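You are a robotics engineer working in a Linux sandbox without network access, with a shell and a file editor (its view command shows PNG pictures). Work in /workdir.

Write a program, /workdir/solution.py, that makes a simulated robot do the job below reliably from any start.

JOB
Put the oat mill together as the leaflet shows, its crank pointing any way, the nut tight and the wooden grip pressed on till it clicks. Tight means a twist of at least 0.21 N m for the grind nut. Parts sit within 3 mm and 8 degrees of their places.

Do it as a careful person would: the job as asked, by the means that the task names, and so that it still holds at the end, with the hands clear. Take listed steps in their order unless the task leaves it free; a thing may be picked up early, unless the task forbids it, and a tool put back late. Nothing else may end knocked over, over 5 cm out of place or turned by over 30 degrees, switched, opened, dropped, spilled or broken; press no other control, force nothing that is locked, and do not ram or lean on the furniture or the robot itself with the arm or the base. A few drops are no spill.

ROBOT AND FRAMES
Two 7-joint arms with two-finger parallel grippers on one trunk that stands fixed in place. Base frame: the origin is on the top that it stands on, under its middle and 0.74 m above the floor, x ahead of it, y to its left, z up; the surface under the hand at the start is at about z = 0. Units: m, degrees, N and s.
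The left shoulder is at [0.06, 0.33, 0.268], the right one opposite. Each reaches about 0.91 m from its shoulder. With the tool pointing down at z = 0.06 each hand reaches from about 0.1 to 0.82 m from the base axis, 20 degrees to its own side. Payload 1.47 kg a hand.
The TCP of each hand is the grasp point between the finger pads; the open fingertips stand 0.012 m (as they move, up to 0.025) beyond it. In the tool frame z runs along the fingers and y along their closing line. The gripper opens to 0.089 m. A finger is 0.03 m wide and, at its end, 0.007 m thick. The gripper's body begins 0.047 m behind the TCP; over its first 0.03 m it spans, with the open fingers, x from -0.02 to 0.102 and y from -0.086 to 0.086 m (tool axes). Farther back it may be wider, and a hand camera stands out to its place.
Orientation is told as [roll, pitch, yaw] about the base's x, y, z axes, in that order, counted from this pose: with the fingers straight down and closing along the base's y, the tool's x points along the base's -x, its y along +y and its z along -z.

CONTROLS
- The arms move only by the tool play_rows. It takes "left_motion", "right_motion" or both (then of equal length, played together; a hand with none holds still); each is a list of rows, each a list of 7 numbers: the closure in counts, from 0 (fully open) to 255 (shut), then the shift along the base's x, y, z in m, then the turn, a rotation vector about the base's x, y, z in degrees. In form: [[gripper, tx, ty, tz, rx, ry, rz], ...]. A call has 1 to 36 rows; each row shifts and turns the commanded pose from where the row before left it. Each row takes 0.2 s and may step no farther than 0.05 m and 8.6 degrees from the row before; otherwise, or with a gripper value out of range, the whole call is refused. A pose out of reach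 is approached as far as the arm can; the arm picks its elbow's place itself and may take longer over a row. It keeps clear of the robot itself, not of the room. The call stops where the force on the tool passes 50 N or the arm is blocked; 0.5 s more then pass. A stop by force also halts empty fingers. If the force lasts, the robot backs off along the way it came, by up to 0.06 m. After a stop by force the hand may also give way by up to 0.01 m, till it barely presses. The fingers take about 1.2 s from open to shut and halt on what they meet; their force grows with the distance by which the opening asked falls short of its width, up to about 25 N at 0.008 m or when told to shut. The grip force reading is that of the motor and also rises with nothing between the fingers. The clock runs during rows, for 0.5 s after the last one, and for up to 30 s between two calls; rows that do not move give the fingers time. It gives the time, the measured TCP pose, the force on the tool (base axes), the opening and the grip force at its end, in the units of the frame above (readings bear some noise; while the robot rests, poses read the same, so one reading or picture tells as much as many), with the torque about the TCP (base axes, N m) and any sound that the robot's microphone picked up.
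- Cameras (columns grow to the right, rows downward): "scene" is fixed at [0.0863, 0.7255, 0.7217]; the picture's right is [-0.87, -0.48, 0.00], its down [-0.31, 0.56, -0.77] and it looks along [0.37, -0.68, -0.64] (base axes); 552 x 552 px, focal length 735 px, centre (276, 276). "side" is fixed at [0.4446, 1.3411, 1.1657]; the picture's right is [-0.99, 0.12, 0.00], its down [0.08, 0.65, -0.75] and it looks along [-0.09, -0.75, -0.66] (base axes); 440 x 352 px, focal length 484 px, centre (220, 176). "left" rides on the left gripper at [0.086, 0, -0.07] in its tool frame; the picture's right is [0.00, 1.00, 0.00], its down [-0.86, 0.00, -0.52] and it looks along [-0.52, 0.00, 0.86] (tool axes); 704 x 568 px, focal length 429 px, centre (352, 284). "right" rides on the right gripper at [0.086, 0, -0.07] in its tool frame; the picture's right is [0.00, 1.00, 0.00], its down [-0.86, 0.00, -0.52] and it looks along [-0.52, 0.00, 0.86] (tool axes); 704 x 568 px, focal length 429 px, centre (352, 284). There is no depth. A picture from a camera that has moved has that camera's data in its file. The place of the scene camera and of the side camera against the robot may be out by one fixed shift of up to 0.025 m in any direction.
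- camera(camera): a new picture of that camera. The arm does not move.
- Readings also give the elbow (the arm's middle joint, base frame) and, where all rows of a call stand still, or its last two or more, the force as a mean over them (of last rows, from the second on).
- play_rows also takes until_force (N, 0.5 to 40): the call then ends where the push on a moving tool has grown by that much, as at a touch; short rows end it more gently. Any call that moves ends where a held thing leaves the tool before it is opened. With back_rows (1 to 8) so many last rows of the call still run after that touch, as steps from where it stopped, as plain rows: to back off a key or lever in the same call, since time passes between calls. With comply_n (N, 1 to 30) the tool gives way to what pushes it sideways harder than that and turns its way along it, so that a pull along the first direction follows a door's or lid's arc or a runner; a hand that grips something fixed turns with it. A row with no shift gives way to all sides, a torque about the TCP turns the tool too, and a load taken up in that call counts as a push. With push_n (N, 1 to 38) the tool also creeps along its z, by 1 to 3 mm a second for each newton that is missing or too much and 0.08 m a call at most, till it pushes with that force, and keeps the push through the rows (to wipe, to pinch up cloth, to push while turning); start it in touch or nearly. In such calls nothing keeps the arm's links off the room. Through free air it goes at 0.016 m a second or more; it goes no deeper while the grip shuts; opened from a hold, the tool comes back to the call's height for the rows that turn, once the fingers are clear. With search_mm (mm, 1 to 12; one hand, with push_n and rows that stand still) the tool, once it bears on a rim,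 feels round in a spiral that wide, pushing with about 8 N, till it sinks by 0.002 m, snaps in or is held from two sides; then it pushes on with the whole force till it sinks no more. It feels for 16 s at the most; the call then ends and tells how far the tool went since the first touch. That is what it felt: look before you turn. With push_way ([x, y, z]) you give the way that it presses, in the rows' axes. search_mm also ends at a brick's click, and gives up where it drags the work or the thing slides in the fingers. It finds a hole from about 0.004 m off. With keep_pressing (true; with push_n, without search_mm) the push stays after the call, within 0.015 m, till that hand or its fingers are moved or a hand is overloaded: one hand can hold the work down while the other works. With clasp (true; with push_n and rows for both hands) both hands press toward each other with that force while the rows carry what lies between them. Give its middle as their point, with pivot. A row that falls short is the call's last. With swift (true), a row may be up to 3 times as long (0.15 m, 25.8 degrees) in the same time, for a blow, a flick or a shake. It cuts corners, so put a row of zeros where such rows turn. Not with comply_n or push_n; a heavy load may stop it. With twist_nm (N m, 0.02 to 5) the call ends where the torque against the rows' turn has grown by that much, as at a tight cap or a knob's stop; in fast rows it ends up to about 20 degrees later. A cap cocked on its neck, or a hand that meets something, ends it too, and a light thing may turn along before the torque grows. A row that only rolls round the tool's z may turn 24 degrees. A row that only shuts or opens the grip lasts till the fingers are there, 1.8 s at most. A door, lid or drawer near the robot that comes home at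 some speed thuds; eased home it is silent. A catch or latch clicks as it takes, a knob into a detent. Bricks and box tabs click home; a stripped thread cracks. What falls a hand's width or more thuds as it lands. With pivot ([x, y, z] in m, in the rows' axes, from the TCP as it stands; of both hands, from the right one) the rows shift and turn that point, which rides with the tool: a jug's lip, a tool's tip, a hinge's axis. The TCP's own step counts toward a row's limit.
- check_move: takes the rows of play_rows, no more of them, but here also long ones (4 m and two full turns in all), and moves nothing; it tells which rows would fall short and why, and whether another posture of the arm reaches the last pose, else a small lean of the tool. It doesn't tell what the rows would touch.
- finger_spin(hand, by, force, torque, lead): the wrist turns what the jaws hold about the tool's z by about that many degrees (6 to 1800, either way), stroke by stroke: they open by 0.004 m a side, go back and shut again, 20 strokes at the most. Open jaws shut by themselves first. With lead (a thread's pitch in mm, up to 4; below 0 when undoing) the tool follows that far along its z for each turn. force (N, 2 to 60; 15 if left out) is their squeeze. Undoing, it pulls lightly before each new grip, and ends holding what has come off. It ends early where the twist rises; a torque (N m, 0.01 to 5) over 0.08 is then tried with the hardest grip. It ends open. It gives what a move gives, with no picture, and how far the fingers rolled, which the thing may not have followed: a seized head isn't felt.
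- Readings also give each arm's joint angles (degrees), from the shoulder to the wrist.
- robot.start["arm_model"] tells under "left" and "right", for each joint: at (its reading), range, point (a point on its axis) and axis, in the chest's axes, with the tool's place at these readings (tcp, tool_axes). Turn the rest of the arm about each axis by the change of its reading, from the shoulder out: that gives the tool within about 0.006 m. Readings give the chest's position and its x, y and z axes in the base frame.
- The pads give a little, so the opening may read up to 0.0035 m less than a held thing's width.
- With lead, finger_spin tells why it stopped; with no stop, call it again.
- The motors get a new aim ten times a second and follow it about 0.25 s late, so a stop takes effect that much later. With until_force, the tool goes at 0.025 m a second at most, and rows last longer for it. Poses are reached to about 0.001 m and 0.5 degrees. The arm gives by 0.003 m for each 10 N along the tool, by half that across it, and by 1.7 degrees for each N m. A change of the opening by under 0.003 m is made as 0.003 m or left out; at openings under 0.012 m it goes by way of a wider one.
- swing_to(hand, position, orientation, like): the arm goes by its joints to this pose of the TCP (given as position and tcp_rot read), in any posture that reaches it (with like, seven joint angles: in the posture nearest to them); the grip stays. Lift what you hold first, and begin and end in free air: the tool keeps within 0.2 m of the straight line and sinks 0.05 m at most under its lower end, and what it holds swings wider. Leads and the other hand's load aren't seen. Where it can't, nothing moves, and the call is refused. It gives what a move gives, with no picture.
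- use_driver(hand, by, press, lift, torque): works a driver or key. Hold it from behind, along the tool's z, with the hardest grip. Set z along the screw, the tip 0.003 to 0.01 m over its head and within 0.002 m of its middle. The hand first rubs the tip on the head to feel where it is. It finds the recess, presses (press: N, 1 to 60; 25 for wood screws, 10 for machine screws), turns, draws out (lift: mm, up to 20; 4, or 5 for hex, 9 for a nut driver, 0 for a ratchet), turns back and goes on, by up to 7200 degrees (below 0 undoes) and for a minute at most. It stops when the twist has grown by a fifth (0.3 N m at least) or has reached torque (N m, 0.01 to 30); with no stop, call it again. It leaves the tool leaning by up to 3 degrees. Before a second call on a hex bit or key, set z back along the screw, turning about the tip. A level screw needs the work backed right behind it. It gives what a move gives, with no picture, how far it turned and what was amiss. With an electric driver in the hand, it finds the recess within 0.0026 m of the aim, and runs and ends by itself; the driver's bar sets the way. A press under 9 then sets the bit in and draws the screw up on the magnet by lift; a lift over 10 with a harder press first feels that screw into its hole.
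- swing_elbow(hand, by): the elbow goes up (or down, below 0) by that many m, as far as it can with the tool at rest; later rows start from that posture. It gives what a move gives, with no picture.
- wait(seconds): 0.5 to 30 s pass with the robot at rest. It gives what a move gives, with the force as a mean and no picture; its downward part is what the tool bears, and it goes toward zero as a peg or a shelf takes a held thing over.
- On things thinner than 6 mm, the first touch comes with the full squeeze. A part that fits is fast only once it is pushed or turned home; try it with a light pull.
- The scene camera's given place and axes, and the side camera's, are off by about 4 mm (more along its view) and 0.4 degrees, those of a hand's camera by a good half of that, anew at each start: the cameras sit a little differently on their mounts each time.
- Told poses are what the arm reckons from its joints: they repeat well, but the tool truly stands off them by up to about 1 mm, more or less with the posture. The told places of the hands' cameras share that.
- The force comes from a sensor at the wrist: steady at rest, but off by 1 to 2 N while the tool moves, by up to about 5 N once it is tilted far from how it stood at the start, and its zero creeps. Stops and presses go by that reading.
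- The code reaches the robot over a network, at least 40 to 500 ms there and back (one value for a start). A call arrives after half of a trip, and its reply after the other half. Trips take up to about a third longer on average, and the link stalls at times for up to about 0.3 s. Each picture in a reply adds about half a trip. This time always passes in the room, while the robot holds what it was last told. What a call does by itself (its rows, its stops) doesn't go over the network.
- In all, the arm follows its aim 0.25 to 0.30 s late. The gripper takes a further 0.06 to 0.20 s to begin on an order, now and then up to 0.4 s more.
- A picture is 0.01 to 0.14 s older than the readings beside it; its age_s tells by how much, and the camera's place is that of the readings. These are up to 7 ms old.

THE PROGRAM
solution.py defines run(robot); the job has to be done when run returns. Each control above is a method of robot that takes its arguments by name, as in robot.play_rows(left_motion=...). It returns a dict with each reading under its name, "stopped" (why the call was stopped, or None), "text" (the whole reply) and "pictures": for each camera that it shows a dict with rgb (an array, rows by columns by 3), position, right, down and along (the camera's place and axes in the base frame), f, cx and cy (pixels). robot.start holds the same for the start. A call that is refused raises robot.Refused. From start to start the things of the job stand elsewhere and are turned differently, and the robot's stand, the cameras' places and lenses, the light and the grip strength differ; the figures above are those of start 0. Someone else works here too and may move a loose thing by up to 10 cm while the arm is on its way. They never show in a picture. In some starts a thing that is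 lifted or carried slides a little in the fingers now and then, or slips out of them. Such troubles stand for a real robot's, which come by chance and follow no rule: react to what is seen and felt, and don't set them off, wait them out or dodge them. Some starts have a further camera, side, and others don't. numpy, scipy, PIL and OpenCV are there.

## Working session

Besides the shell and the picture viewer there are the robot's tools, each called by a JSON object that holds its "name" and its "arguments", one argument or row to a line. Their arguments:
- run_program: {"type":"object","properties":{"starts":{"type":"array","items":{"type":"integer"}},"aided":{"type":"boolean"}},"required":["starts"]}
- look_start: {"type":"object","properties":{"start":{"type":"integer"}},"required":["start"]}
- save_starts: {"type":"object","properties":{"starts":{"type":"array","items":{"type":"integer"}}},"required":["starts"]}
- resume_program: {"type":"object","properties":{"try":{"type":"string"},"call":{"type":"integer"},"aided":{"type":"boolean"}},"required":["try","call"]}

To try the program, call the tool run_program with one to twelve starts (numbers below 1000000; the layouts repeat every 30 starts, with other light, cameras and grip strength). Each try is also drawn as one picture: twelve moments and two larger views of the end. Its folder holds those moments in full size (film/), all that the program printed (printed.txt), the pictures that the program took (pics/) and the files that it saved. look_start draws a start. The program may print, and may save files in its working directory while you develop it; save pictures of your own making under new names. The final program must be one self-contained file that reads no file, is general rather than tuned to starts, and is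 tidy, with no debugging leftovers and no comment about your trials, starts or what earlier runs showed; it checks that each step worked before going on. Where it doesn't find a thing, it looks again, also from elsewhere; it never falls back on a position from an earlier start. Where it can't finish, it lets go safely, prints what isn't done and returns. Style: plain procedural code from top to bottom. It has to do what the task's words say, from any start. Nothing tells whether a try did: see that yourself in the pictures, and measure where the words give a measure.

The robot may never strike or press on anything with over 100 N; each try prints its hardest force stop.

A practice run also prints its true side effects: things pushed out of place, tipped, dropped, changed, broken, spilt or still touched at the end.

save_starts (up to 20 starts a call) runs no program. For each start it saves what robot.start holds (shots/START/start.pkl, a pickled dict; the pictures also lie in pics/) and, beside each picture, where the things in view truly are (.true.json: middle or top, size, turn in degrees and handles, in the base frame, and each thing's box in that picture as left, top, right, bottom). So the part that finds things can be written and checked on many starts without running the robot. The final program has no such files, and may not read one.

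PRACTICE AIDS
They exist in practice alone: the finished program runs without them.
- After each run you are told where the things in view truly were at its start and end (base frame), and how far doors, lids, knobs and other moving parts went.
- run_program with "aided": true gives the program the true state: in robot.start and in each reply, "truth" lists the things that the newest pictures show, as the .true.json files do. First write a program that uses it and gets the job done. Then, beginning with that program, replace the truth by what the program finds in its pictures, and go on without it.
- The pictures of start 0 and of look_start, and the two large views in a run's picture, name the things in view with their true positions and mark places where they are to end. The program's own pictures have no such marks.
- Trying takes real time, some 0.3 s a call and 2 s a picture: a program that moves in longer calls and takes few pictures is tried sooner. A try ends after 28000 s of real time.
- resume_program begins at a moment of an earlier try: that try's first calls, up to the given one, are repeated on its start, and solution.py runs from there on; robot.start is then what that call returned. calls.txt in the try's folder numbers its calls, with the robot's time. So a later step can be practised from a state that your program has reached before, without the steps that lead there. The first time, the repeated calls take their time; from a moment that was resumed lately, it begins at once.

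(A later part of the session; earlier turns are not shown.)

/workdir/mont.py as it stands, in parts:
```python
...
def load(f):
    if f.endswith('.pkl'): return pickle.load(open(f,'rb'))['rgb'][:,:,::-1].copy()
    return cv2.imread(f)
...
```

{"name": "run_program", "arguments": {
  "starts": [210,211,212,213,214,215,216,217]
}}

```text
start 210: the program ran to its end; ended at 1019 s after 467 calls; force stops 0; side effects: none; picture: runs/032_start210/film.png
truly, at the start (base frame, m): mill stand middle [0.413, -0.018, 0.085], turned -164.0 degrees; flour pan middle [0.452, 0.319, 0.023], turned -166.0 degrees; grey bed stone middle [0.312, 0.207, 0.019], turned -100.0 degrees; square drive sleeve middle [0.468, -0.345, 0.044], turned -90.0 degrees; beige runner stone middle [0.244, 0.258, 0.016], turned -24.0 degrees; copper hopper middle [0.404, -0.252, 0.026], turned 166.0 degrees; black crank middle [0.468, -0.224, 0.033], turned -90.0 degrees; white collar middle [0.31, -0.204, 0.015], turned 120.0 degrees; grind nut middle [0.264, -0.322, 0.011], turned 150.0 degrees; wooden grip middle [0.494, -0.117, 0.013], turned 76.0 degrees; parts board middle [0.393, -0.275, 0.013], turned -90.0 degrees; parts board middle [0.393, 0.263, 0.005], turned -100.0 degrees; oat mill leaflet middle [0.643, 0.0, 0.133], turned -90.0 degrees; teal washcloth middle [0.355, -0.48, 0.023], its own corners [[0.35, -0.489, 0.003], [0.463, -0.502, 0.005], [0.404, -0.533, 0.036], [0.226, -0.507, 0.003]], 26% lying open
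truly, at the end (base frame, m): mill stand middle [0.413, -0.018, 0.085], turned -165.0 degrees; flour pan middle [0.414, -0.017, 0.031], turned 149.0 degrees; grey bed stone middle [0.413, -0.017, 0.065], turned -145.0 degrees; square drive sleeve middle [0.414, -0.018, 0.108], turned -50.0 degrees; beige runner stone middle [0.414, -0.018, 0.085], turned 41.0 degrees; copper hopper middle [0.414, -0.018, 0.112], turned -141.0 degrees; black crank middle [0.433, -0.039, 0.14], turned -50.0 degrees; white collar middle [0.413, -0.017, 0.148], turned 128.0 degrees; grind nut middle [0.413, -0.018, 0.16], turned 66.0 degrees; wooden grip middle [0.457, -0.067, 0.151], turned -108.0 degrees
The oat mill is put together.

start 211: the program ran to its end; ended at 992 s after 442 calls; force stops 0; side effects: none; picture: runs/032_start211/film.png
truly, at the start (base frame, m): mill stand middle [0.216, -0.03, 0.085], turned 72.0 degrees; flour pan middle [0.339, 0.374, 0.023], turned 111.0 degrees; grey bed stone middle [0.18, 0.204, 0.019], turned -13.0 degrees; square drive sleeve middle [0.368, -0.345, 0.044], turned -90.0 degrees; beige runner stone middle [0.198, 0.3, 0.021], turned -80.0 degrees; copper hopper middle [0.288, -0.215, 0.026], turned -90.0 degrees; black crank middle [0.368, -0.224, 0.033], turned -90.0 degrees; white collar middle [0.101, -0.243, 0.005], turned 102.0 degrees; grind nut middle [0.19, -0.276, 0.018], turned 57.0 degrees; wooden grip middle [0.34, -0.424, 0.017], turned -107.0 degrees; parts board middle [0.293, -0.275, 0.013], turned -90.0 degrees; parts board middle [0.277, 0.283, 0.005], turned -80.0 degrees; oat mill leaflet middle [0.55, -0.03, 0.133], turned -90.0 degrees; teal washcloth middle [0.255, -0.48, 0.023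], its own corners [[0.25, -0.489, 0.003], [0.363, -0.502, 0.005], [0.303, -0.533, 0.036], [0.126, -0.507, 0.003]], 26% lying open
truly, at the end (base frame, m): mill stand middle [0.216, -0.03, 0.085], turned 72.0 degrees; flour pan middle [0.216, -0.031, 0.031], turned -115.0 degrees; grey bed stone middle [0.216, -0.03, 0.065], turned 31.0 degrees; square drive sleeve middle [0.217, -0.03, 0.107], turned -16.0 degrees; beige runner stone middle [0.217, -0.031, 0.085], turned -106.0 degrees; copper hopper middle [0.217, -0.03, 0.112], turned -17.0 degrees; black crank middle [0.245, -0.039, 0.14], turned -17.0 degrees; white collar middle [0.217, -0.03, 0.148], turned 67.0 degrees; grind nut middle [0.216, -0.03, 0.16], turned -67.0 degrees; wooden grip middle [0.28, -0.05, 0.151], turned -41.0 degrees
Mishap: the fingers can't get round the white collar
Mishap: the fingers can't get round the white collar
The oat mill is put together.

start 212: the program ran to its end; ended at 787 s after 361 calls; force stops 0; side effects: none; picture: runs/032_start212/film.png
truly, at the start (base frame, m): mill stand middle [0.352, -0.061, 0.085], turned -49.0 degrees; flour pan middle [0.483, 0.261, 0.023], turned -117.0 degrees; grey bed stone middle [0.234, 0.123, 0.009], turned 103.0 degrees; square drive sleeve middle [0.457, -0.453, 0.044], turned -93.0 degrees; beige runner stone middle [0.28, 0.233, 0.02], turned -17.0 degrees; copper hopper middle [0.392, -0.337, 0.026], turned -111.0 degrees; black crank middle [0.463, -0.332, 0.033], turned -93.0 degrees; white collar middle [0.311, -0.376, 0.015], turned -93.0 degrees; grind nut middle [0.272, -0.34, 0.018], turned 82.0 degrees; wooden grip middle [0.305, -0.43, 0.023], turned 26.0 degrees; teal washcloth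 middle [0.355, -0.58, 0.023], its own corners [[0.35, -0.589, 0.003], [0.463, -0.602, 0.005], [0.404, -0.633, 0.036], [0.226, -0.607, 0.003]], 26% lying open; parts board middle [0.406, 0.191, 0.005], turned -89.0 degrees; oat mill leaflet middle [0.643, -0.1, 0.133], turned -90.0 degrees; parts board middle [0.386, -0.38, 0.013], turned -93.0 degrees
truly, at the end (base frame, m): mill stand middle [0.352, -0.061, 0.085], turned -49.0 degrees; flour pan middle [0.353, -0.06, 0.031], turned -163.0 degrees; grey bed stone middle [0.352, -0.061, 0.065], turned 74.0 degrees; square drive sleeve middle [0.352, -0.061, 0.108], turned -32.0 degrees; beige runner stone middle [0.352, -0.061, 0.085], turned 57.0 degrees; copper hopper middle [0.352, -0.06, 0.112], turned -32.0 degrees; black crank middle [0.378, -0.076, 0.14], turned -31.0 degrees; white collar middle [0.352, -0.06, 0.148], turned -82.0 degrees; grind nut middle [0.352, -0.061, 0.16], turned 0.0 degrees; wooden grip middle [0.409, -0.094, 0.151], turned -71.0 degrees
The oat mill is put together.

start 213: the program ran to its end; ended at 874 s after 384 calls; force stops 0; side effects: none; picture: runs/032_start213/film.png
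truly, at the start (base frame, m): mill stand middle [0.281, -0.06, 0.085], turned 17.0 degrees; flour pan middle [0.451, 0.335, 0.022], turned -103.0 degrees; grey bed stone middle [0.213, 0.131, 0.016], turned -128.0 degrees; square drive sleeve middle [0.418, -0.395, 0.044], turned -90.0 degrees; beige runner stone middle [0.246, 0.233, 0.021], turned -68.0 degrees; copper hopper middle [0.248, -0.43, 0.026], turned 173.0 degrees; black crank middle [0.418, -0.274, 0.033], turned -90.0 degrees; white collar middle [0.183, -0.327, 0.005], turned -125.0 degrees; grind nut middle [0.211, -0.243, 0.009], turned -106.0 degrees; wooden grip middle [0.347, -0.349, 0.023], turned 110.0 degrees; oat mill leaflet middle [0.601, -0.036, 0.133], turned -90.0 degrees; parts board middle [0.348, 0.218, 0.005], turned -93.0 degrees; parts board middle [0.343, -0.325, 0.013], turned -90.0 degrees; teal washcloth middle [0.305, -0.53, 0.023], its own corners [[0.3, -0.539, 0.003], [0.413, -0.552, 0.005], [0.354, -0.583, 0.036], [0.176, -0.557, 0.003]], 26% lying open
truly, at the end (base frame, m): mill stand middle [0.281, -0.06, 0.085], turned 17.0 degrees; flour pan middle [0.28, -0.06, 0.031], turned -178.0 degrees; grey bed stone middle [0.281, -0.06, 0.065], turned -69.0 degrees; square drive sleeve middle [0.281, -0.059, 0.107], turned -31.0 degrees; beige runner stone middle [0.281, -0.059, 0.085], turned -32.0 degrees; copper hopper middle [0.281, -0.059, 0.112], turned 149.0 degrees; black crank middle [0.306, -0.073, 0.14], turned -31.0 degrees; white collar middle [0.281, -0.06, 0.148], turned -97.0 degrees; grind nut middle [0.281, -0.06, 0.16], turned 85.0 degrees; wooden grip middle [0.337, -0.092, 0.151], turned -37.0 degrees
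The oat mill is put together.

start 214: the program ran to its end; ended at 951 s after 471 calls; force stops 0; side effects: none; picture: runs/032_start214/film.png
truly, at the start (base frame, m): mill stand middle [0.25, -0.053, 0.085], turned -165.0 degrees; flour pan middle [0.455, 0.273, 0.023], turned 52.0 degrees; grey bed stone middle [0.271, 0.168, 0.019], turned -170.0 degrees; square drive sleeve middle [0.418, -0.395, 0.044], turned -90.0 degrees; beige runner stone middle [0.185, 0.149, 0.011], turned 95.0 degrees; copper hopper middle [0.278, -0.24, 0.026], turned 108.0 degrees; black crank middle [0.418, -0.274, 0.033], turned -90.0 degrees; white collar middle [0.21, -0.24, 0.005], turned 107.0 degrees; grind nut middle [0.187, -0.292, 0.008], turned 21.0 degrees; wooden grip middle [0.482, -0.225, 0.016], turned -15.0 degrees; parts board middle [0.343, -0.325, 0.013], turned -90.0 degrees; teal washcloth middle [0.305, -0.53, 0.023], its own corners [[0.3, -0.539, 0.003], [0.413, -0.552, 0.005], [0.354, -0.583, 0.036], [0.176, -0.557, 0.003]], 26% lying open; oat mill leaflet middle [0.593, -0.05, 0.133], turned -90.0 degrees; parts board middle [0.352, 0.225, 0.005], turned -94.0 degrees
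truly, at the end (base frame, m): mill stand middle [0.25, -0.053, 0.085], turned -165.0 degrees; flour pan middle [0.249, -0.053, 0.031], turned -143.0 degrees; grey bed stone middle [0.249, -0.053, 0.065], turned -164.0 degrees; square drive sleeve middle [0.25, -0.052, 0.107], turned -30.0 degrees; beige runner stone middle [0.25, -0.053, 0.085], turned 152.0 degrees; copper hopper middle [0.251, -0.052, 0.112], turned 150.0 degrees; black crank middle [0.276, -0.067, 0.14], turned -31.0 degrees; white collar middle [0.249, -0.052, 0.148], turned 52.0 degrees; grind nut middle [0.25, -0.053, 0.16], turned -88.0 degrees; wooden grip middle [0.308, -0.086, 0.151], turned -28.0 degrees
Mishap: the grey bed stone is not in the fingers
Mishap: the arm does not get over the wooden grip
The oat mill is put together.

start 215: the program ran to its end; ended at 948 s after 382 calls; force stops 0; side effects: none; picture: runs/032_start215/film.png
truly, at the start (base frame, m): mill stand middle [0.41, -0.021, 0.085], turned -158.0 degrees; flour pan middle [0.459, 0.356, 0.023], turned -33.0 degrees; grey bed stone middle [0.235, 0.23, 0.009], turned -134.0 degrees; square drive sleeve middle [0.468, -0.345, 0.044], turned -90.0 degrees; beige runner stone middle [0.318, 0.318, 0.021], turned -91.0 degrees; copper hopper middle [0.388, -0.215, 0.026], turned -90.0 degrees; black crank middle [0.468, -0.224, 0.033], turned -90.0 degrees; white collar middle [0.235, -0.227, 0.005], turned 10.0 degrees; grind nut middle [0.262, -0.316, 0.01], turned 40.0 degrees; wooden grip middle [0.417, -0.353, 0.023], turned -137.0 degrees; parts board middle [0.393, -0.275, 0.013], turned -90.0 degrees; parts board middle [0.392, 0.286, 0.005], turned -91.0 degrees; oat mill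 leaflet middle [0.634, 0.017, 0.133], turned -91.0 degrees; teal washcloth middle [0.355, -0.48, 0.023], its own corners [[0.35, -0.489, 0.003], [0.463, -0.502, 0.005], [0.404, -0.533, 0.036], [0.226, -0.507, 0.003]], 26% lying open
truly, at the end (base frame, m): mill stand middle [0.41, -0.021, 0.085], turned -159.0 degrees; flour pan middle [0.411, -0.022, 0.031], turned -108.0 degrees; grey bed stone middle [0.41, -0.021, 0.065], turned -89.0 degrees; square drive sleeve middle [0.411, -0.021, 0.108], turned -46.0 degrees; beige runner stone middle [0.411, -0.021, 0.085], turned -134.0 degrees; copper hopper middle [0.411, -0.022, 0.112], turned -46.0 degrees; black crank middle [0.431, -0.042, 0.14], turned -45.0 degrees; white collar middle [0.411, -0.021, 0.148], turned 7.0 degrees; grind nut middle [0.41, -0.021, 0.16], turned -141.0 degrees; wooden grip middle [0.457, -0.068, 0.151], turned -82.0 degrees
The oat mill is put together.

start 216: the program ran to its end; ended at 832 s after 408 calls; force stops 0; side effects: none; picture: runs/032_start216/film.png
truly, at the start (base frame, m): mill stand middle [0.35, -0.059, 0.085], turned -88.0 degrees; flour pan middle [0.337, 0.344, 0.023], turned 96.0 degrees; grey bed stone middle [0.209, 0.146, 0.015], turned 157.0 degrees; square drive sleeve middle [0.418, -0.395, 0.044], turned -90.0 degrees; beige runner stone middle [0.186, 0.23, 0.011], turned 91.0 degrees; copper hopper middle [0.285, -0.236, 0.026], turned -47.0 degrees; black crank middle [0.418, -0.274, 0.033], turned -90.0 degrees; white collar middle [0.238, -0.353, 0.015], turned -136.0 degrees; grind nut middle [0.211, -0.286, 0.009], turned -126.0 degrees; wooden grip middle [0.292, -0.372, 0.023], turned -21.0 degrees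; parts board middle [0.343, -0.325, 0.013], turned -90.0 degrees; oat mill leaflet middle [0.589, -0.074, 0.133], turned -93.0 degrees; parts board middle [0.335, 0.242, 0.005], turned -83.0 degrees; teal washcloth middle [0.305, -0.53, 0.023], its own corners [[0.3, -0.539, 0.003], [0.413, -0.552, 0.005], [0.354, -0.583, 0.036], [0.176, -0.557, 0.003]], 26% lying open
truly, at the end (base frame, m): mill stand middle [0.35, -0.059, 0.085], turned -88.0 degrees; flour pan middle [0.35, -0.059, 0.031], turned 1.0 degrees; grey bed stone middle [0.35, -0.059, 0.065], turned -143.0 degrees; square drive sleeve middle [0.349, -0.06, 0.108], turned -31.0 degrees; beige runner stone middle [0.35, -0.06, 0.085], turned 150.0 degrees; copper hopper middle [0.35, -0.059, 0.112], turned -122.0 degrees; black crank middle [0.374, -0.074, 0.14], turned -32.0 degrees; white collar middle [0.35, -0.06, 0.148], turned -167.0 degrees; grind nut middle [0.35, -0.059, 0.16], turned 77.0 degrees; wooden grip middle [0.405, -0.094, 0.151], turned 4.0 degrees
The oat mill is put together.

start 217: the program ran to its end; ended at 1006 s after 385 calls; force stops 0; side effects: none; picture: runs/032_start217/film.png
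truly, at the start (base frame, m): mill stand middle [0.436, 0.001, 0.085], turned -4.0 degrees; flour pan middle [0.433, 0.24, 0.023], turned -170.0 degrees; grey bed stone middle [0.241, 0.278, 0.009], turned 1.0 degrees; square drive sleeve middle [0.467, -0.336, 0.044], turned -82.0 degrees; beige runner stone middle [0.318, 0.305, 0.021], turned -90.0 degrees; copper hopper middle [0.298, -0.355, 0.026], turned -10.0 degrees; black crank middle [0.45, -0.216, 0.033], turned -82.0 degrees; white collar middle [0.298, -0.217, 0.015], turned -25.0 degrees; grind nut middle [0.241, -0.24, 0.008], turned 77.0 degrees; wooden grip middle [0.4, -0.273, 0.023], turned 85.0 degrees; parts board middle [0.393, 0.275, 0.005], turned -90.0 degrees; parts board middle [0.383, -0.277, 0.013], turned -82.0 degrees; oat mill leaflet middle [0.637, -0.027, 0.133], turned -90.0 degrees
truly, at the end (base frame, m): mill stand middle [0.442, -0.002, 0.085], turned 1.0 degrees; flour pan middle [0.443, -0.002, 0.031], turned 150.0 degrees; grey bed stone middle [0.443, -0.003, 0.065], turned 51.0 degrees; square drive sleeve middle [0.443, -0.002, 0.107], turned -26.0 degrees; beige runner stone middle [0.443, -0.001, 0.085], turned -114.0 degrees; copper hopper middle [0.443, -0.001, 0.112], turned -26.0 degrees; black crank middle [0.431, -0.028, 0.14], turned -116.0 degrees; white collar middle [0.442, -0.002, 0.148], turned -20.0 degrees; grind nut middle [0.442, -0.002, 0.16], turned 53.0 degrees; wooden grip middle [0.414, -0.061, 0.151], turned -17.0 degrees
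The oat mill is put together.
```

```bash
cd /workdir && grep -n "log(" solution.py; ls runs | grep 032; ls runs/032_start217 runs/032_start217/film; cmp solution.py release.py && echo same
```

```text
647:    log_rgb = np.log(rgb + 25)
032_start210
032_start211
032_start212
032_start213
032_start214
032_start215
032_start216
032_start217
runs/032_start217:
calls.txt
film
film.png
pics
printed.txt
solution.py

runs/032_start217/film:
00_0s.png
01_53s.png
02_90s.png
03_124s.png
04_160s.png
05_230s.png
06_290s.png
07_402s.png
08_499s.png
09_619s.png
10_910s.png
11_1006s.png
same
```

View /workdir/runs/032_start217/film.png

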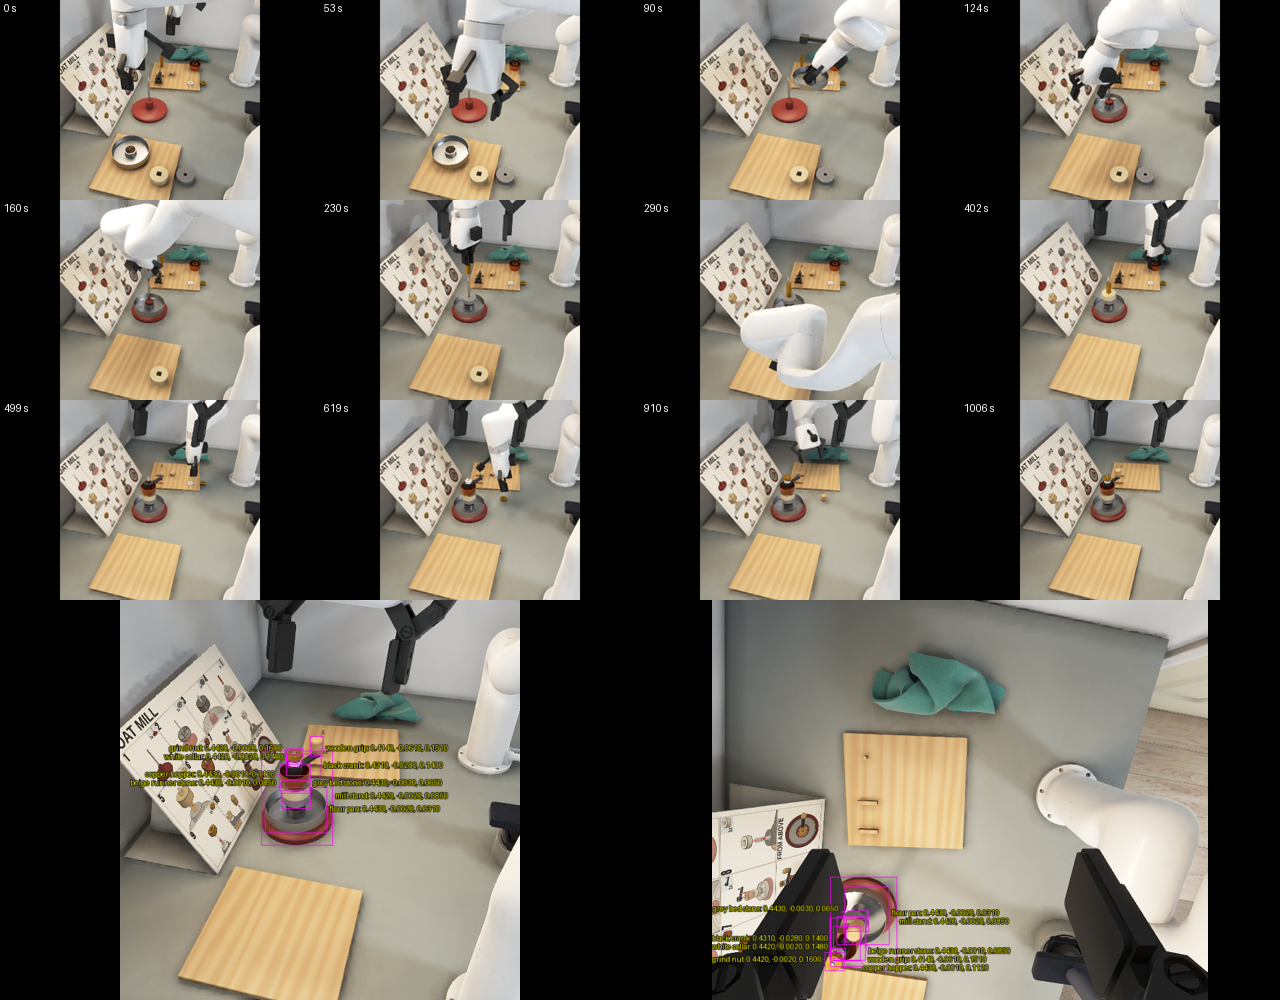

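```bash
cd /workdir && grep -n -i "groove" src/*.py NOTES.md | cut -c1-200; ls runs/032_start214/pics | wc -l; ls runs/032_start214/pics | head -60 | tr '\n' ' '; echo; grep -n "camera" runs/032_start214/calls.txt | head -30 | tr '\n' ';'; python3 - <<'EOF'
import json,glob,collections
c=collections.defaultdict(list)
for f in sorted(glob.glob('/workdir/shots/*/pics/*scene*.true.json')+glob.glob('/workdir/shots/*/*scene*.true.json')):
    d=json.load(open(f))
    for t in (d if isinstance(d,list) else d.get('things',d)):
        c[t['name']].append(t.get('tilt'))
for k,v in c.items(): print(k,v)
print(t)
EOF
```

```text
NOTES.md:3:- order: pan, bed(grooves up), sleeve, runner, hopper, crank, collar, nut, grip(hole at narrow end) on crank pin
198
000_left.json 000_left.png 000_right.json 000_right.png 000_scene.json 000_scene.png 000_side.json 000_side.png 002_left.json 002_left.png 004_left.json 004_left.png 007_left.json 007_left.png 012_right.json 012_right.png 015_right.json 015_right.png 017_right.json 017_right.png 021_left.json 021_left.png 025_left.json 025_left.png 031_left.json 031_left.png 041_left.json 041_left.png 044_left.json 044_left.png 058_left.json 058_left.png 064_left.json 064_left.png 068_left.json 068_left.png 074_left.json 074_left.png 084_left.json 084_left.png 086_left.json 086_left.png 088_left.json 088_left.png 094_left.json 094_left.png 097_left.json 097_left.png 101_left.json 101_left.png 104_left.json 104_left.png 110_left.json 110_left.png 118_left.json 118_left.png 120_left.json 120_left.png 131_left.json 131_left.png 
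2:2 2.1 s camera;4:4 4.9 s camera;6:6 7.8 s camera;10:10 15.8 s camera;12:12 18.5 s camera;14:14 21.4 s camera;17:17 48.9 s camera;20:20 54.0 s camera;25:25 61.1 s camera;33:33 74.4 s camera;35:35 76.0 s camera;46:46 99.7 s camera;51:51 109.1 s camera;54:54 114.7 s camera;59:59 122.4 s camera;67:67 135.1 s camera;69:69 137.7 s camera;71:71 140.5 s camera;75:75 149.0 s camera;78:78 154.6 s camera;81:81 163.3 s camera;84:84 168.6 s camera;89:89 176.0 s camera;96:96 184.9 s camera;98:98 186.6 s camera;107:107 207.2 s camera;114:114 220.5 s camera;117:117 224.0 s camera;122:122 229.9 s camera;131:131 240.7 s camera;mill stand [0, 0, 0, 0, 0, 0, 0, 0, 0, 0, 0, 0, 0, 0, 0, 0, 0, 0, 0, 0, 0, 0, 0, 0, 0, 0, 0, 0, 0, 0]
flour pan [0, 0, 0, 0, 0, 0, 0, 0, 0, 0, 0, 0, 0, 0, 10, 0, 0, 0, 0, 0, 0, 0, 0, 9, 0, 0, 0, 0, 0, 0]
grey bed stone [0, 0, 0, 0, 0, 0, 0, 0, 15, 0, 0, 0, 0, 0, 0, 15, 0, 0, 0, 0, 0, 0, 0, 16, 0, 0, 13, 0, 0, 0]
square drive sleeve [0, 0, 0, 0, 0, 0, 0, 0, 0, 0, 0, 0, 0, 0, 0, 0, 0, 0, 0, 0, 0, 0, 0, 0, 0, 0, 0, 0, 0, 0]
beige runner stone [11, 0, 0, 0, 0, 15, 17, 0, 0, 0, 0, 0, 20, 0, 0, 11, 0, 0, 0, 0, 0, 0, 0, 0, 0, 0, 0, 0, 18]
copper hopper [0, 0, 0, 0, 0, 0, 0, 26, 0, 0, 0, 0, 0, 0, 0, 0, 0, 0, 0, 0, 0, 0, 0, 0, 0, 0, 0, 0, 0, 0]
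black crank [0, 0, 0, 0, 0, 0, 0, 0, 0, 0, 0, 0, 0, 0, 0, 0, 0, 0, 0, 0, 0, 0, 0, 0, 0, 0, 0, 0, 0, 0]
white collar [0, 0, 37, 0, 0, 0, 0, 48, 0, 41, 0, 0, 0, 0, 0, 0, 0, 0, 0, 45, 46, 33, 0, 0, 0, 0, 0, 40, 0]
grind nut [44, 0, 0, 46, 0, 0, 0, 0, 0, 0, 0, 0, 0, 16, 0, 0, 0, 0, 0, 0, 0, 0, 54, 15, 36, 17, 0, 0, 0]
wooden grip [82, 131, 90, 90, 90, 90, 90, 90, 90, 90, 90, 90, 90, 90, 90, 90, 90, 90, 90, 90, 90, 90, 90, 90, 180, 90, 90, 90, 90, 90]
parts board [0, 0, 0, 0, 0, 0, 0, 0, 0, 0, 0, 0, 0, 0, 0, 0, 0, 0, 0, 0, 0, 0, 0, 0, 0, 0, 0, 0, 0, 0, 0, 0, 0, 0, 0, 0, 0, 0, 0, 0, 0, 0, 0, 0, 0, 0, 0, 0, 0, 0, 0, 0, 0, 0, 0, 0, 0, 0, 0, 0]
oat mill leaflet [0, 0, 0, 0, 0, 0, 0, 0, 0, 0, 0, 0, 0, 0, 0, 0, 0, 0, 0, 0, 0, 0, 0, 0, 0, 0, 0, 0, 0, 0]
teal washcloth [None, None, None, None, None, None, None, None, None, None, None, None, None, None, None, None, None, None, None, None, None, None, None, None]
{'name': 'teal washcloth', 'centre': [0.355, -0.48, 0.023], 'corners': [[0.46, -0.444, 0.028], [0.237, -0.462, 0.011], [0.226, -0.507, 0.003], [0.463, -0.502, 0.005]], 'top_z': 0.061, 'own_corners': [[0.35, -0.489, 0.003], [0.463, -0.502, 0.005], [0.404, -0.533, 0.036], [0.226, -0.507, 0.003]], 'lies_open': 0.26, 'box': [335, 131, 466, 179]}
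```

View /workdir/runs/032_start214/film.png

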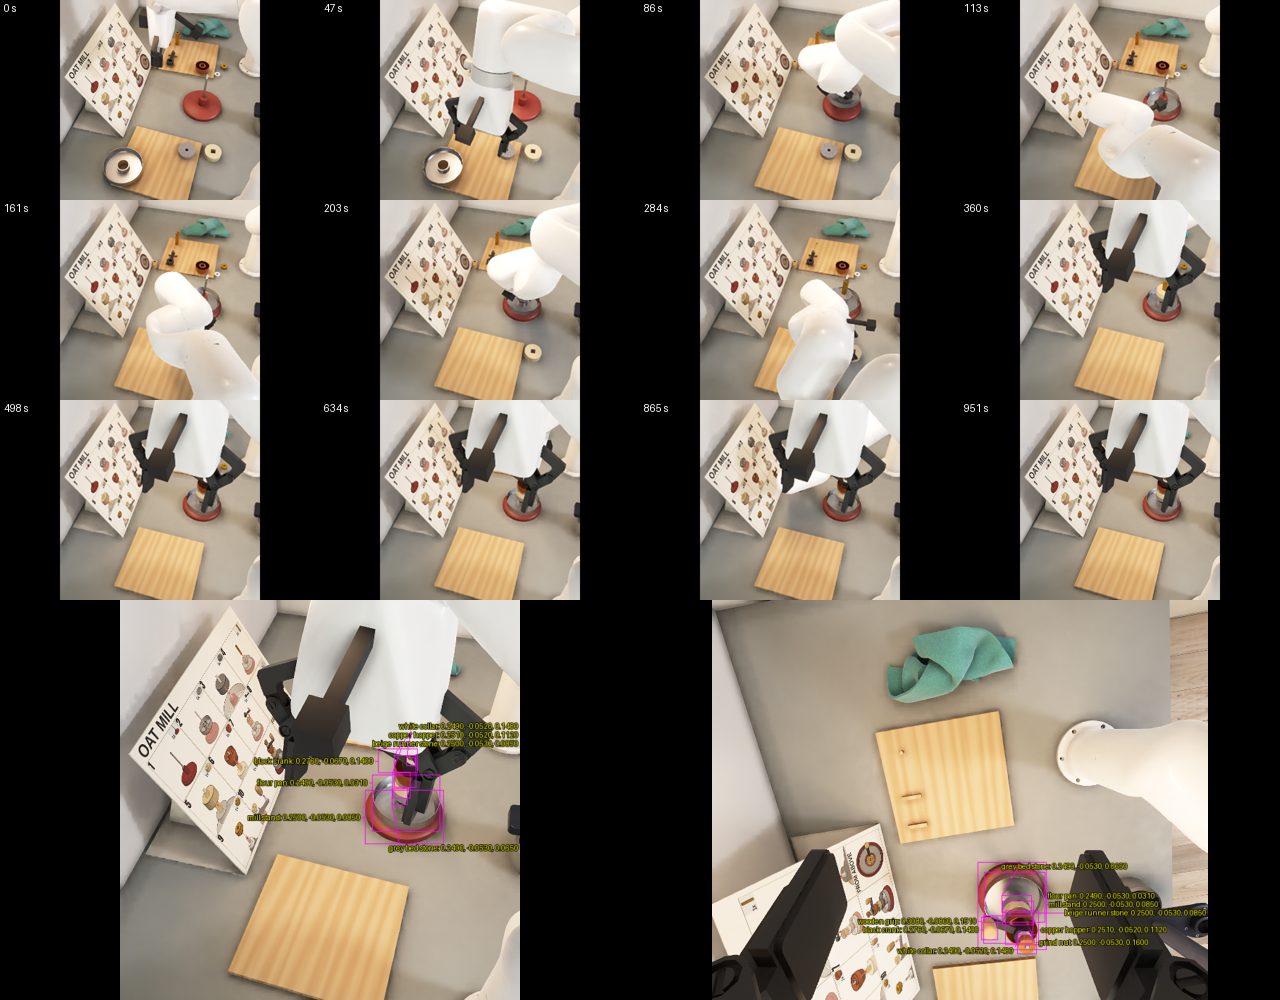

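```bash
cd /workdir && python3 - <<'EOF'
import cv2,numpy as np,glob
fs=sorted(glob.glob('runs/032_start214/pics/*_left.png'))
sel=[f for f in fs if 55<=int(f.split('/')[-1][:3])<=135]
print([f.split('/')[-1] for f in sel])
ims=[cv2.resize(cv2.imread(f),(470,379),interpolation=cv2.INTER_AREA) for f in sel][:16]
for im,f in zip(ims,sel): cv2.putText(im,f.split('/')[-1][:3],(5,20),0,0.7,(0,0,255),2)
while len(ims)%4: ims.append(ims[0]*0)
cv2.imwrite('v/a.png',np.vstack([np.hstack(ims[i:i+4]) for i in range(0,len(ims),4)]))
EOF
```

```text
['058_left.png', '064_left.png', '068_left.png', '074_left.png', '084_left.png', '086_left.png', '088_left.png', '094_left.png', '097_left.png', '101_left.png', '104_left.png', '110_left.png', '118_left.png', '120_left.png', '131_left.png']
```

View /workdir/v/a.png

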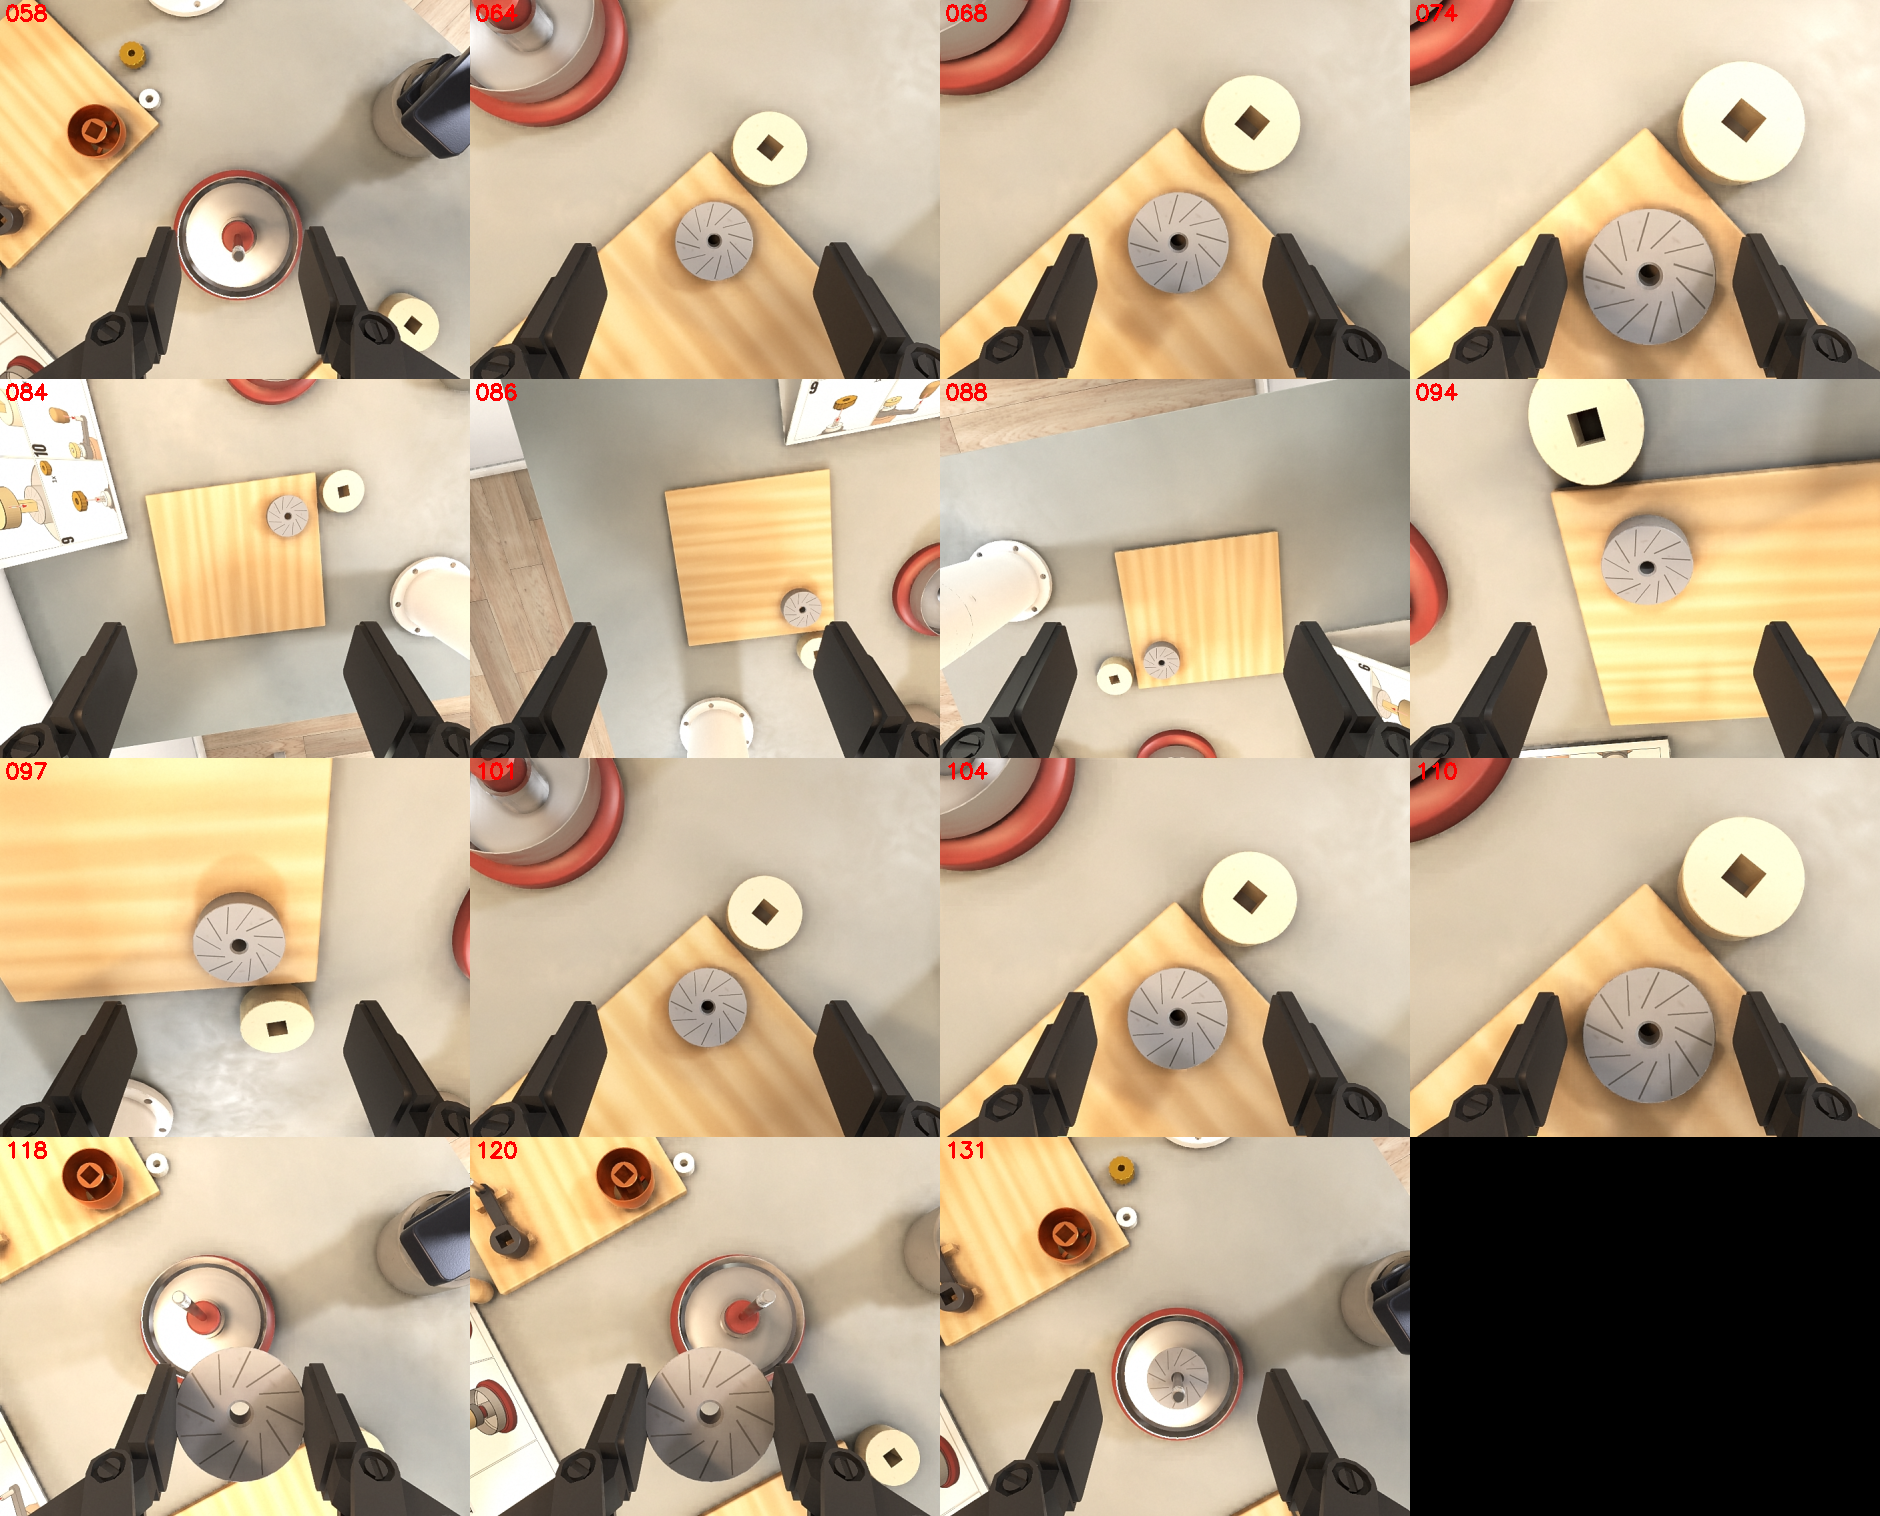

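```bash
cd /workdir && grep -H -E "(look at|find again) (bed|runner)" runs/*/log.txt | grep -E "tilt [0-9]+/([6-9][0-9]|1[0-9][0-9])" | sed 's/  */ /g' | cut -c1-220 | head -40; echo; grep -H -E "^DROP (bed|runner)" runs/*/log.txt | cut -c1-120; echo; grep -H -E "MISHAP the (grey bed|beige runner) stone is not in" runs/*/log.txt | cut -c1-120 | sort | uniq -c
```

```text
runs/031_start13/log.txt:find again runner right 0.42 (array([ 0.43 , -0.279, 0.034]), array([0.88, 0. , 0.47])) ERR [1977. 397.4 751.6] tilt 61/90
runs/031_start13/log.txt:find again runner left 0.42 (array([ 0.43 , -0.279, 0.034]), array([0.88, 0. , 0.47])) ERR [1977. 397.4 751.6] tilt 61/90
runs/031_start13/log.txt:find again runner right 0.47 (array([0.382, 0.093, 0.023]), array([0.03, 0.84, 0.54])) ERR [1919.5 778.7 741. ] tilt 57/90
runs/031_start13/log.txt:find again runner left 0.47 (array([0.382, 0.093, 0.023]), array([0.03, 0.84, 0.54])) ERR [1919.5 778.7 741. ] tilt 57/90
runs/031_start13/log.txt: look at runner 0.65 [413.9 89.4 35.1] [-0.05 -0.87 -0.49] 142.8 moved 38.4 ERR [1950.3 755.9 741.7] tilt 119/90
runs/031_start13/log.txt: look at runner 0.33 [414.7 90.5 32.9] [-0.05 -0.87 -0.49] 151.6 moved 2.6 ERR [1951.2 756.9 739.5] tilt 119/90
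runs/031_start13/log.txt: look at runner 0.18 [407.6 75.5 9.8] [0.18 0.3 0.94] 61.4 moved 10.3 ERR [1946.7 754.8 732.1] tilt 20/90
runs/031_start13/log.txt:find again runner left 0.37 (array([0.399, 0.146, 0.037]), array([-0.98, 0.18, 0.02])) ERR [1924.8 823.5 749.6] tilt 88/90
runs/031_start13/log.txt:find again runner right 0.41 (array([ 0.43 , -0.279, 0.035]), array([0.88, 0.01, 0.48])) ERR [1977.1 397.4 751.8] tilt 61/90
runs/031_start13/log.txt:find again runner left 0.41 (array([ 0.43 , -0.279, 0.035]), array([0.88, 0.01, 0.48])) ERR [1977.1 397.4 751.8] tilt 61/90
runs/031_start13/log.txt:find again runner right 0.61 (array([0.367, 0.093, 0.023]), array([0. , 0.81, 0.58])) ERR [1904.3 777.7 741.2] tilt 54/90
runs/031_start13/log.txt: look at runner 0.64 [352.1 93.2 34.9] [-0.06 -0.87 -0.5 ] 26.4 moved 24.0 ERR [1888.4 759.7 741.4] tilt 119/90
runs/031_start13/log.txt: look at runner 0.28 [353.7 94.2 32.8] [-0.06 -0.86 -0.5 ] 21.8 moved 2.8 ERR [1890. 760.7 739.3] tilt 120/90
runs/031_start13/log.txt: look at runner 0.17 [353.2 94.9 35.4] [-0.04 -0.85 -0.53] 40.4 moved 2.2 ERR [1889.7 761.5 741.6] tilt 122/90
runs/031_start13/log.txt:find again runner left 0.37 (array([0.255, 0.159, 0.038]), array([-1. , 0.07, 0.02])) ERR [1781.1 835.3 750.1] tilt 88/90
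runs/031_start13/log.txt:find again runner right 0.39 (array([ 0.43 , -0.267, 0.035]), array([0.88, 0.01, 0.47])) ERR [1977.2 409.4 751.7] tilt 62/90
runs/031_start13/log.txt:find again runner left 0.41 (array([0.223, 0.151, 0.038]), array([ 1. , -0.03, -0.02])) ERR [1771.2 826.8 749.4] tilt 91/90
runs/031_start13/log.txt:find again runner right 0.46 (array([ 0.224, -0.332, 0.027]), array([-1. , -0.01, 0.05])) ERR [1750. 344.3 739.9] tilt 87/90
runs/031_start13/log.txt: look at runner 0.3 [ 223.9 -330.6 27.8] [-0.99 -0.01 0.11] -175.9 moved 1.5 ERR [1750. 345.2 741.1] tilt 83/90
runs/031_start13/log.txt: look at runner 0.55 [ 325.9 -449. 35.4] [-0.01 0.84 -0.54] -141.1 moved 156.2 ERR [1862.7 236.3 741.5] tilt 122/90
runs/031_start13/log.txt: look at runner 0.33 [ 325.7 -449.8 35.5] [ 0.01 0.83 -0.56] -92.5 moved 1.0 ERR [1862.7 235.3 741.3] tilt 124/90
runs/031_start13/log.txt: look at runner 0.28 [ 312.3 -427.3 19.5] [ 0. -0.69 0.72] -124.0 moved 14.4 ERR [1849.3 241.1 739.5] tilt 43/90
runs/031_start13/log.txt:find again runner right 0.41 (array([ 0.43 , -0.284, 0.034]), array([ 0.88, -0.01, 0.48])) ERR [1976.5 392.3 751.5] tilt 61/90
runs/031_start13/log.txt:find again runner left 0.41 (array([ 0.43 , -0.284, 0.034]), array([ 0.88, -0.01, 0.48])) ERR [1976.5 392.3 751.5] tilt 61/90
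runs/031_start13/log.txt:find again runner right 0.47 (array([0.38 , 0.093, 0.023]), array([0.05, 0.84, 0.54])) ERR [1917.8 778.5 741.2] tilt 57/90
runs/031_start13/log.txt:find again runner left 0.47 (array([0.38 , 0.093, 0.023]), array([0.05, 0.84, 0.54])) ERR [1917.8 778.5 741.2] tilt 57/90
runs/031_start13/log.txt: look at runner 0.63 [383.5 90.1 35.1] [-0.01 -0.87 -0.5 ] 159.4 moved 22.0 ERR [1920.4 756.6 741.6] tilt 120/90
runs/031_start13/log.txt: look at runner 0.4 [384.3 91.5 35.1] [-0.05 -0.87 -0.49] 141.1 moved 1.3 ERR [1920.7 757.9 741.7] tilt 119/90
runs/031_start13/log.txt: look at runner 0.18 [376.1 77.8 9. ] [-0.1 0.32 0.94] 92.1 moved 13.3 ERR [1912. 757.3 731.4] tilt 19/90
runs/031_start13/log.txt:find again runner left 0.37 (array([0.233, 0.162, 0.038]), array([ 1. , -0.02, -0.01])) ERR [1780.9 838.3 750.2] tilt 90/90
runs/031_start13/log.txt:find again runner right 0.41 (array([ 0.43 , -0.279, 0.034]), array([ 0.88, -0.02, 0.47])) ERR [1977.1 397. 751.4] tilt 61/90
runs/031_start13/log.txt:find again runner left 0.41 (array([ 0.43 , -0.279, 0.034]), array([ 0.88, -0.02, 0.47])) ERR [1977.1 397. 751.4] tilt 61/90
runs/031_start13/log.txt:find again runner right 0.6 (array([0.378, 0.092, 0.022]), array([0.05, 0.79, 0.61])) ERR [1915.5 777. 740.6] tilt 52/90
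runs/031_start13/log.txt: look at runner 0.65 [358.8 92.6 35. ] [-0.06 -0.86 -0.5 ] 27.7 moved 27.1 ERR [1895.1 759.1 741.5] tilt 119/90
runs/031_start13/log.txt: look at runner 0.29 [358.8 93.8 33.2] [-0.07 -0.86 -0.5 ] 29.3 moved 2.2 ERR [1895.1 760.3 739.7] tilt 120/90
runs/031_start13/log.txt: look at runner 0.18 [358.5 93.9 34.8] [-0.07 -0.83 -0.55] 57.3 moved 1.8 ERR [1894.7 760.7 740.8] tilt 123/90
runs/031_start13/log.txt:find again runner left 0.39 (array([0.378, 0.15 , 0.038]), array([ 0.99, -0.16, -0.01])) ERR [1925.4 823.9 750.1] tilt 90/90
runs/031_start13/log.txt:find again runner right 0.39 (array([0.378, 0.15 , 0.038]), array([ 0.99, -0.16, -0.01])) ERR [1925.4 823.9 750.1] tilt 90/90
runs/031_start13/log.txt:find again runner left 0.42 (array([0.245, 0.154, 0.038]), array([-1. , 0.02, 0.02])) ERR [1771.2 830.1 750. ] tilt 88/90
runs/031_start13/log.txt:find again runner right 0.42 (array([0.245, 0.154, 0.038]), array([-1. , 0.02, 0.02])) ERR [1771.2 830.1 750. ] tilt 88/90

runs/031_start13/log.txt:DROP runner 2 [ 0.3015 -0.1177  0.1845]
runs/031_start20/log.txt:DROP runner 2 [0.4095 0.049  0.1842]
runs/031_start23/log.txt:DROP bed 1 [ 0.2598 -0.1638  0.1838]
runs/031_start23/log.txt:DROP runner 2 [ 0.3061 -0.1015  0.1835]
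runs/031_start24/log.txt:DROP bed 1 [0.3858 0.2049 0.1841]
runs/031_start25/log.txt:DROP bed 2 [0.3944 0.1905 0.1841]

      1 runs/029_start22/log.txt:MISHAP the beige runner stone is not in the fingers
      2 runs/031_start13/log.txt:MISHAP the beige runner stone is not in the fingers
      1 runs/031_start20/log.txt:MISHAP the beige runner stone is not in the fingers
      1 runs/031_start23/log.txt:MISHAP the beige runner stone is not in the fingers
      2 runs/031_start23/log.txt:MISHAP the grey bed stone is not in the fingers
      1 runs/031_start24/log.txt:MISHAP the grey bed stone is not in the fingers
      1 runs/031_start25/log.txt:MISHAP the grey bed stone is not in the fingers
```

```bash
cd /workdir && ls v | head -50; ls pics | head
```

```text
a.png
scenes0.png
scenes1.png
```

```bash
cd /workdir && for r in 029_start22 031_start20 031_start23 031_start24 031_start25; do echo == $r; grep -E "^DROP |MISHAP the (grey|beige)|(look at|find again) (bed|runner)" runs/$r/log.txt | sed 's/  */ /g; s/(array.*ERR/ERR/' | awk '{print substr($0,1,28), $NF}' | uniq | tr '\n' ';' | cut -c1-900; echo; done; ls start0/pics; ls shots | head -3; ls shots/0 shots/0/pics
```

```text
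== 029_start22
 look at bed 0.95 [162. 199. 14/15; look at bed 0.96 [161.9 200 14/15; look at bed 0.97 [161.9 200 14/15; look at bed 0.98 [162. 200. 14/15; look at bed 0.81 [197.1 39. 0/0; look at runner 1.0 [159.6 2 14/14; look at runner 0.99 [159.4  13/14;MISHAP the beige runner ston hold; look at runner 0.97 [310.5  0/0; look at runner 0.98 [310.9  0/0;MISHAP the beige runner ston fingers;find again runner right 0.9  0/0; look at runner 0.98 [ 307.7 0/0; look at runner 0.97 [ 307.3 0/0; look at runner 0.71 [196.3  0/0;

== 031_start20
DROP pan 1 [0.5324 0.031 0.2 0.2823]; look at bed 0.98 [323. 205. 0/0; look at bed 0.98 [323.1 205 0/0; look at bed 0.77 [407.4 -18 0/0; look at runner 0.92 [288.9  0/0; look at runner 0.95 [288.9  0/0; look at runner 0.95 [289. 3 0/0; look at runner 0.98 [289.5  0/0;DROP runner 2 [0.4095 0.049  0.1842];MISHAP the beige runner ston fingers;find again runner left 0.96  0/0; look at runner 0.99 [413.2  0/0; look at runner 0.99 [413.1  0/0; look at runner 0.71 [407.5  0/0;DROP hopper 1 [ 0.3511 -0.05 0.1837];

== 031_start23
DROP pan 0 [0.3852 0.2223 0. 0.0948]; look at bed 0.96 [235.7 182 0/0; look at bed 0.96 [235.9 182 0/0;DROP bed 1 [ 0.2598 -0.1638  0.1838];MISHAP the grey bed stone is fingers;find again bed right 0.87 (a 1.])); look at bed 0.95 [ 127.9 -1 1.3; look at bed 0.91 [ 127.8 -1 0.1;MISHAP the grey bed stone is fingers;find again bed right 0.86 (a 1.])); look at bed 0.96 [ 128.3 -1 1.1; look at bed 0.92 [ 128.3 -1 0.2; look at bed 0.73 [ 324.7 -1 0/180; look at runner 1.01 [206.9  9/11; look at runner 1.01 [207. 1 9/11;DROP runner 2 [ 0.3061 -0.10 0.1835];MISHAP the beige runner ston fingers;find again runner right 0.71 10/11; look at runner 0.99 [209.7  10/11; look at runner 0.99 [209.5  10/11; look at runner 1.0 [209.6 3 10/11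; look at runner 0.68 [ 325.2 0/0;

== 031_start24
 look at bed 0.96 [322.2 304 0/0; look at bed 0.95 [322.1 304 0/0; look at bed 0.97 [390.3 367 0/0; look at bed 0.93 [390.8 367 0/0; look at bed 0.94 [390.9 367 0/0; look at bed 0.95 [390.8 367 0/0; look at bed 0.96 [390.4 367 0/0;DROP bed 1 [0.3858 0.2049 0. 0.1841];MISHAP the grey bed stone is fingers;find again bed left 0.92 ERR 0/180; look at bed 0.98 [365.8 273 0/180; look at bed 0.98 [365.6 273 0/180; look at bed 0.75 [403.9 142 0/180;DROP sleeve 2 [0.3538 0.1329 0.1834];

== 031_start25
 look at bed 0.98 [310.6 328 0/0; look at bed 0.98 [310.7 328 0/0;DROP bed 2 [0.3944 0.1905 0. 0.1841];MISHAP the grey bed stone is fingers;find again bed left 0.92 ERR 10/169; look at bed 0.94 [356.3 257 10/169; look at bed 0.93 [356.2 257 10/169; look at bed 0.95 [356.2 257 10/169; look at bed 0.96 [356.2 257 11/169; look at bed 0.73 [411.4 129 0/180; look at runner 0.96 [233.7  0/0; look at runner 0.96 [233.9  0/0; look at runner 0.59 [412.3  0/0;DROP collar 1 [ 0.3806 -0.04 0.1551];DROP grip 1 [ 0.2896 -0.1983 0.0616];

000_left.json
000_left.png
000_right.json
000_right.png
000_scene.json
000_scene.png
000_side.json
000_side.png
0
1
10
shots/0:
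pics
start.pkl

shots/0/pics:
000_left.json
000_left.png
000_left.true.json
000_right.json
000_right.png
000_right.true.json
000_scene.json
000_scene.png
000_scene.true.json
000_side.json
000_side.png
000_side.true.json
```

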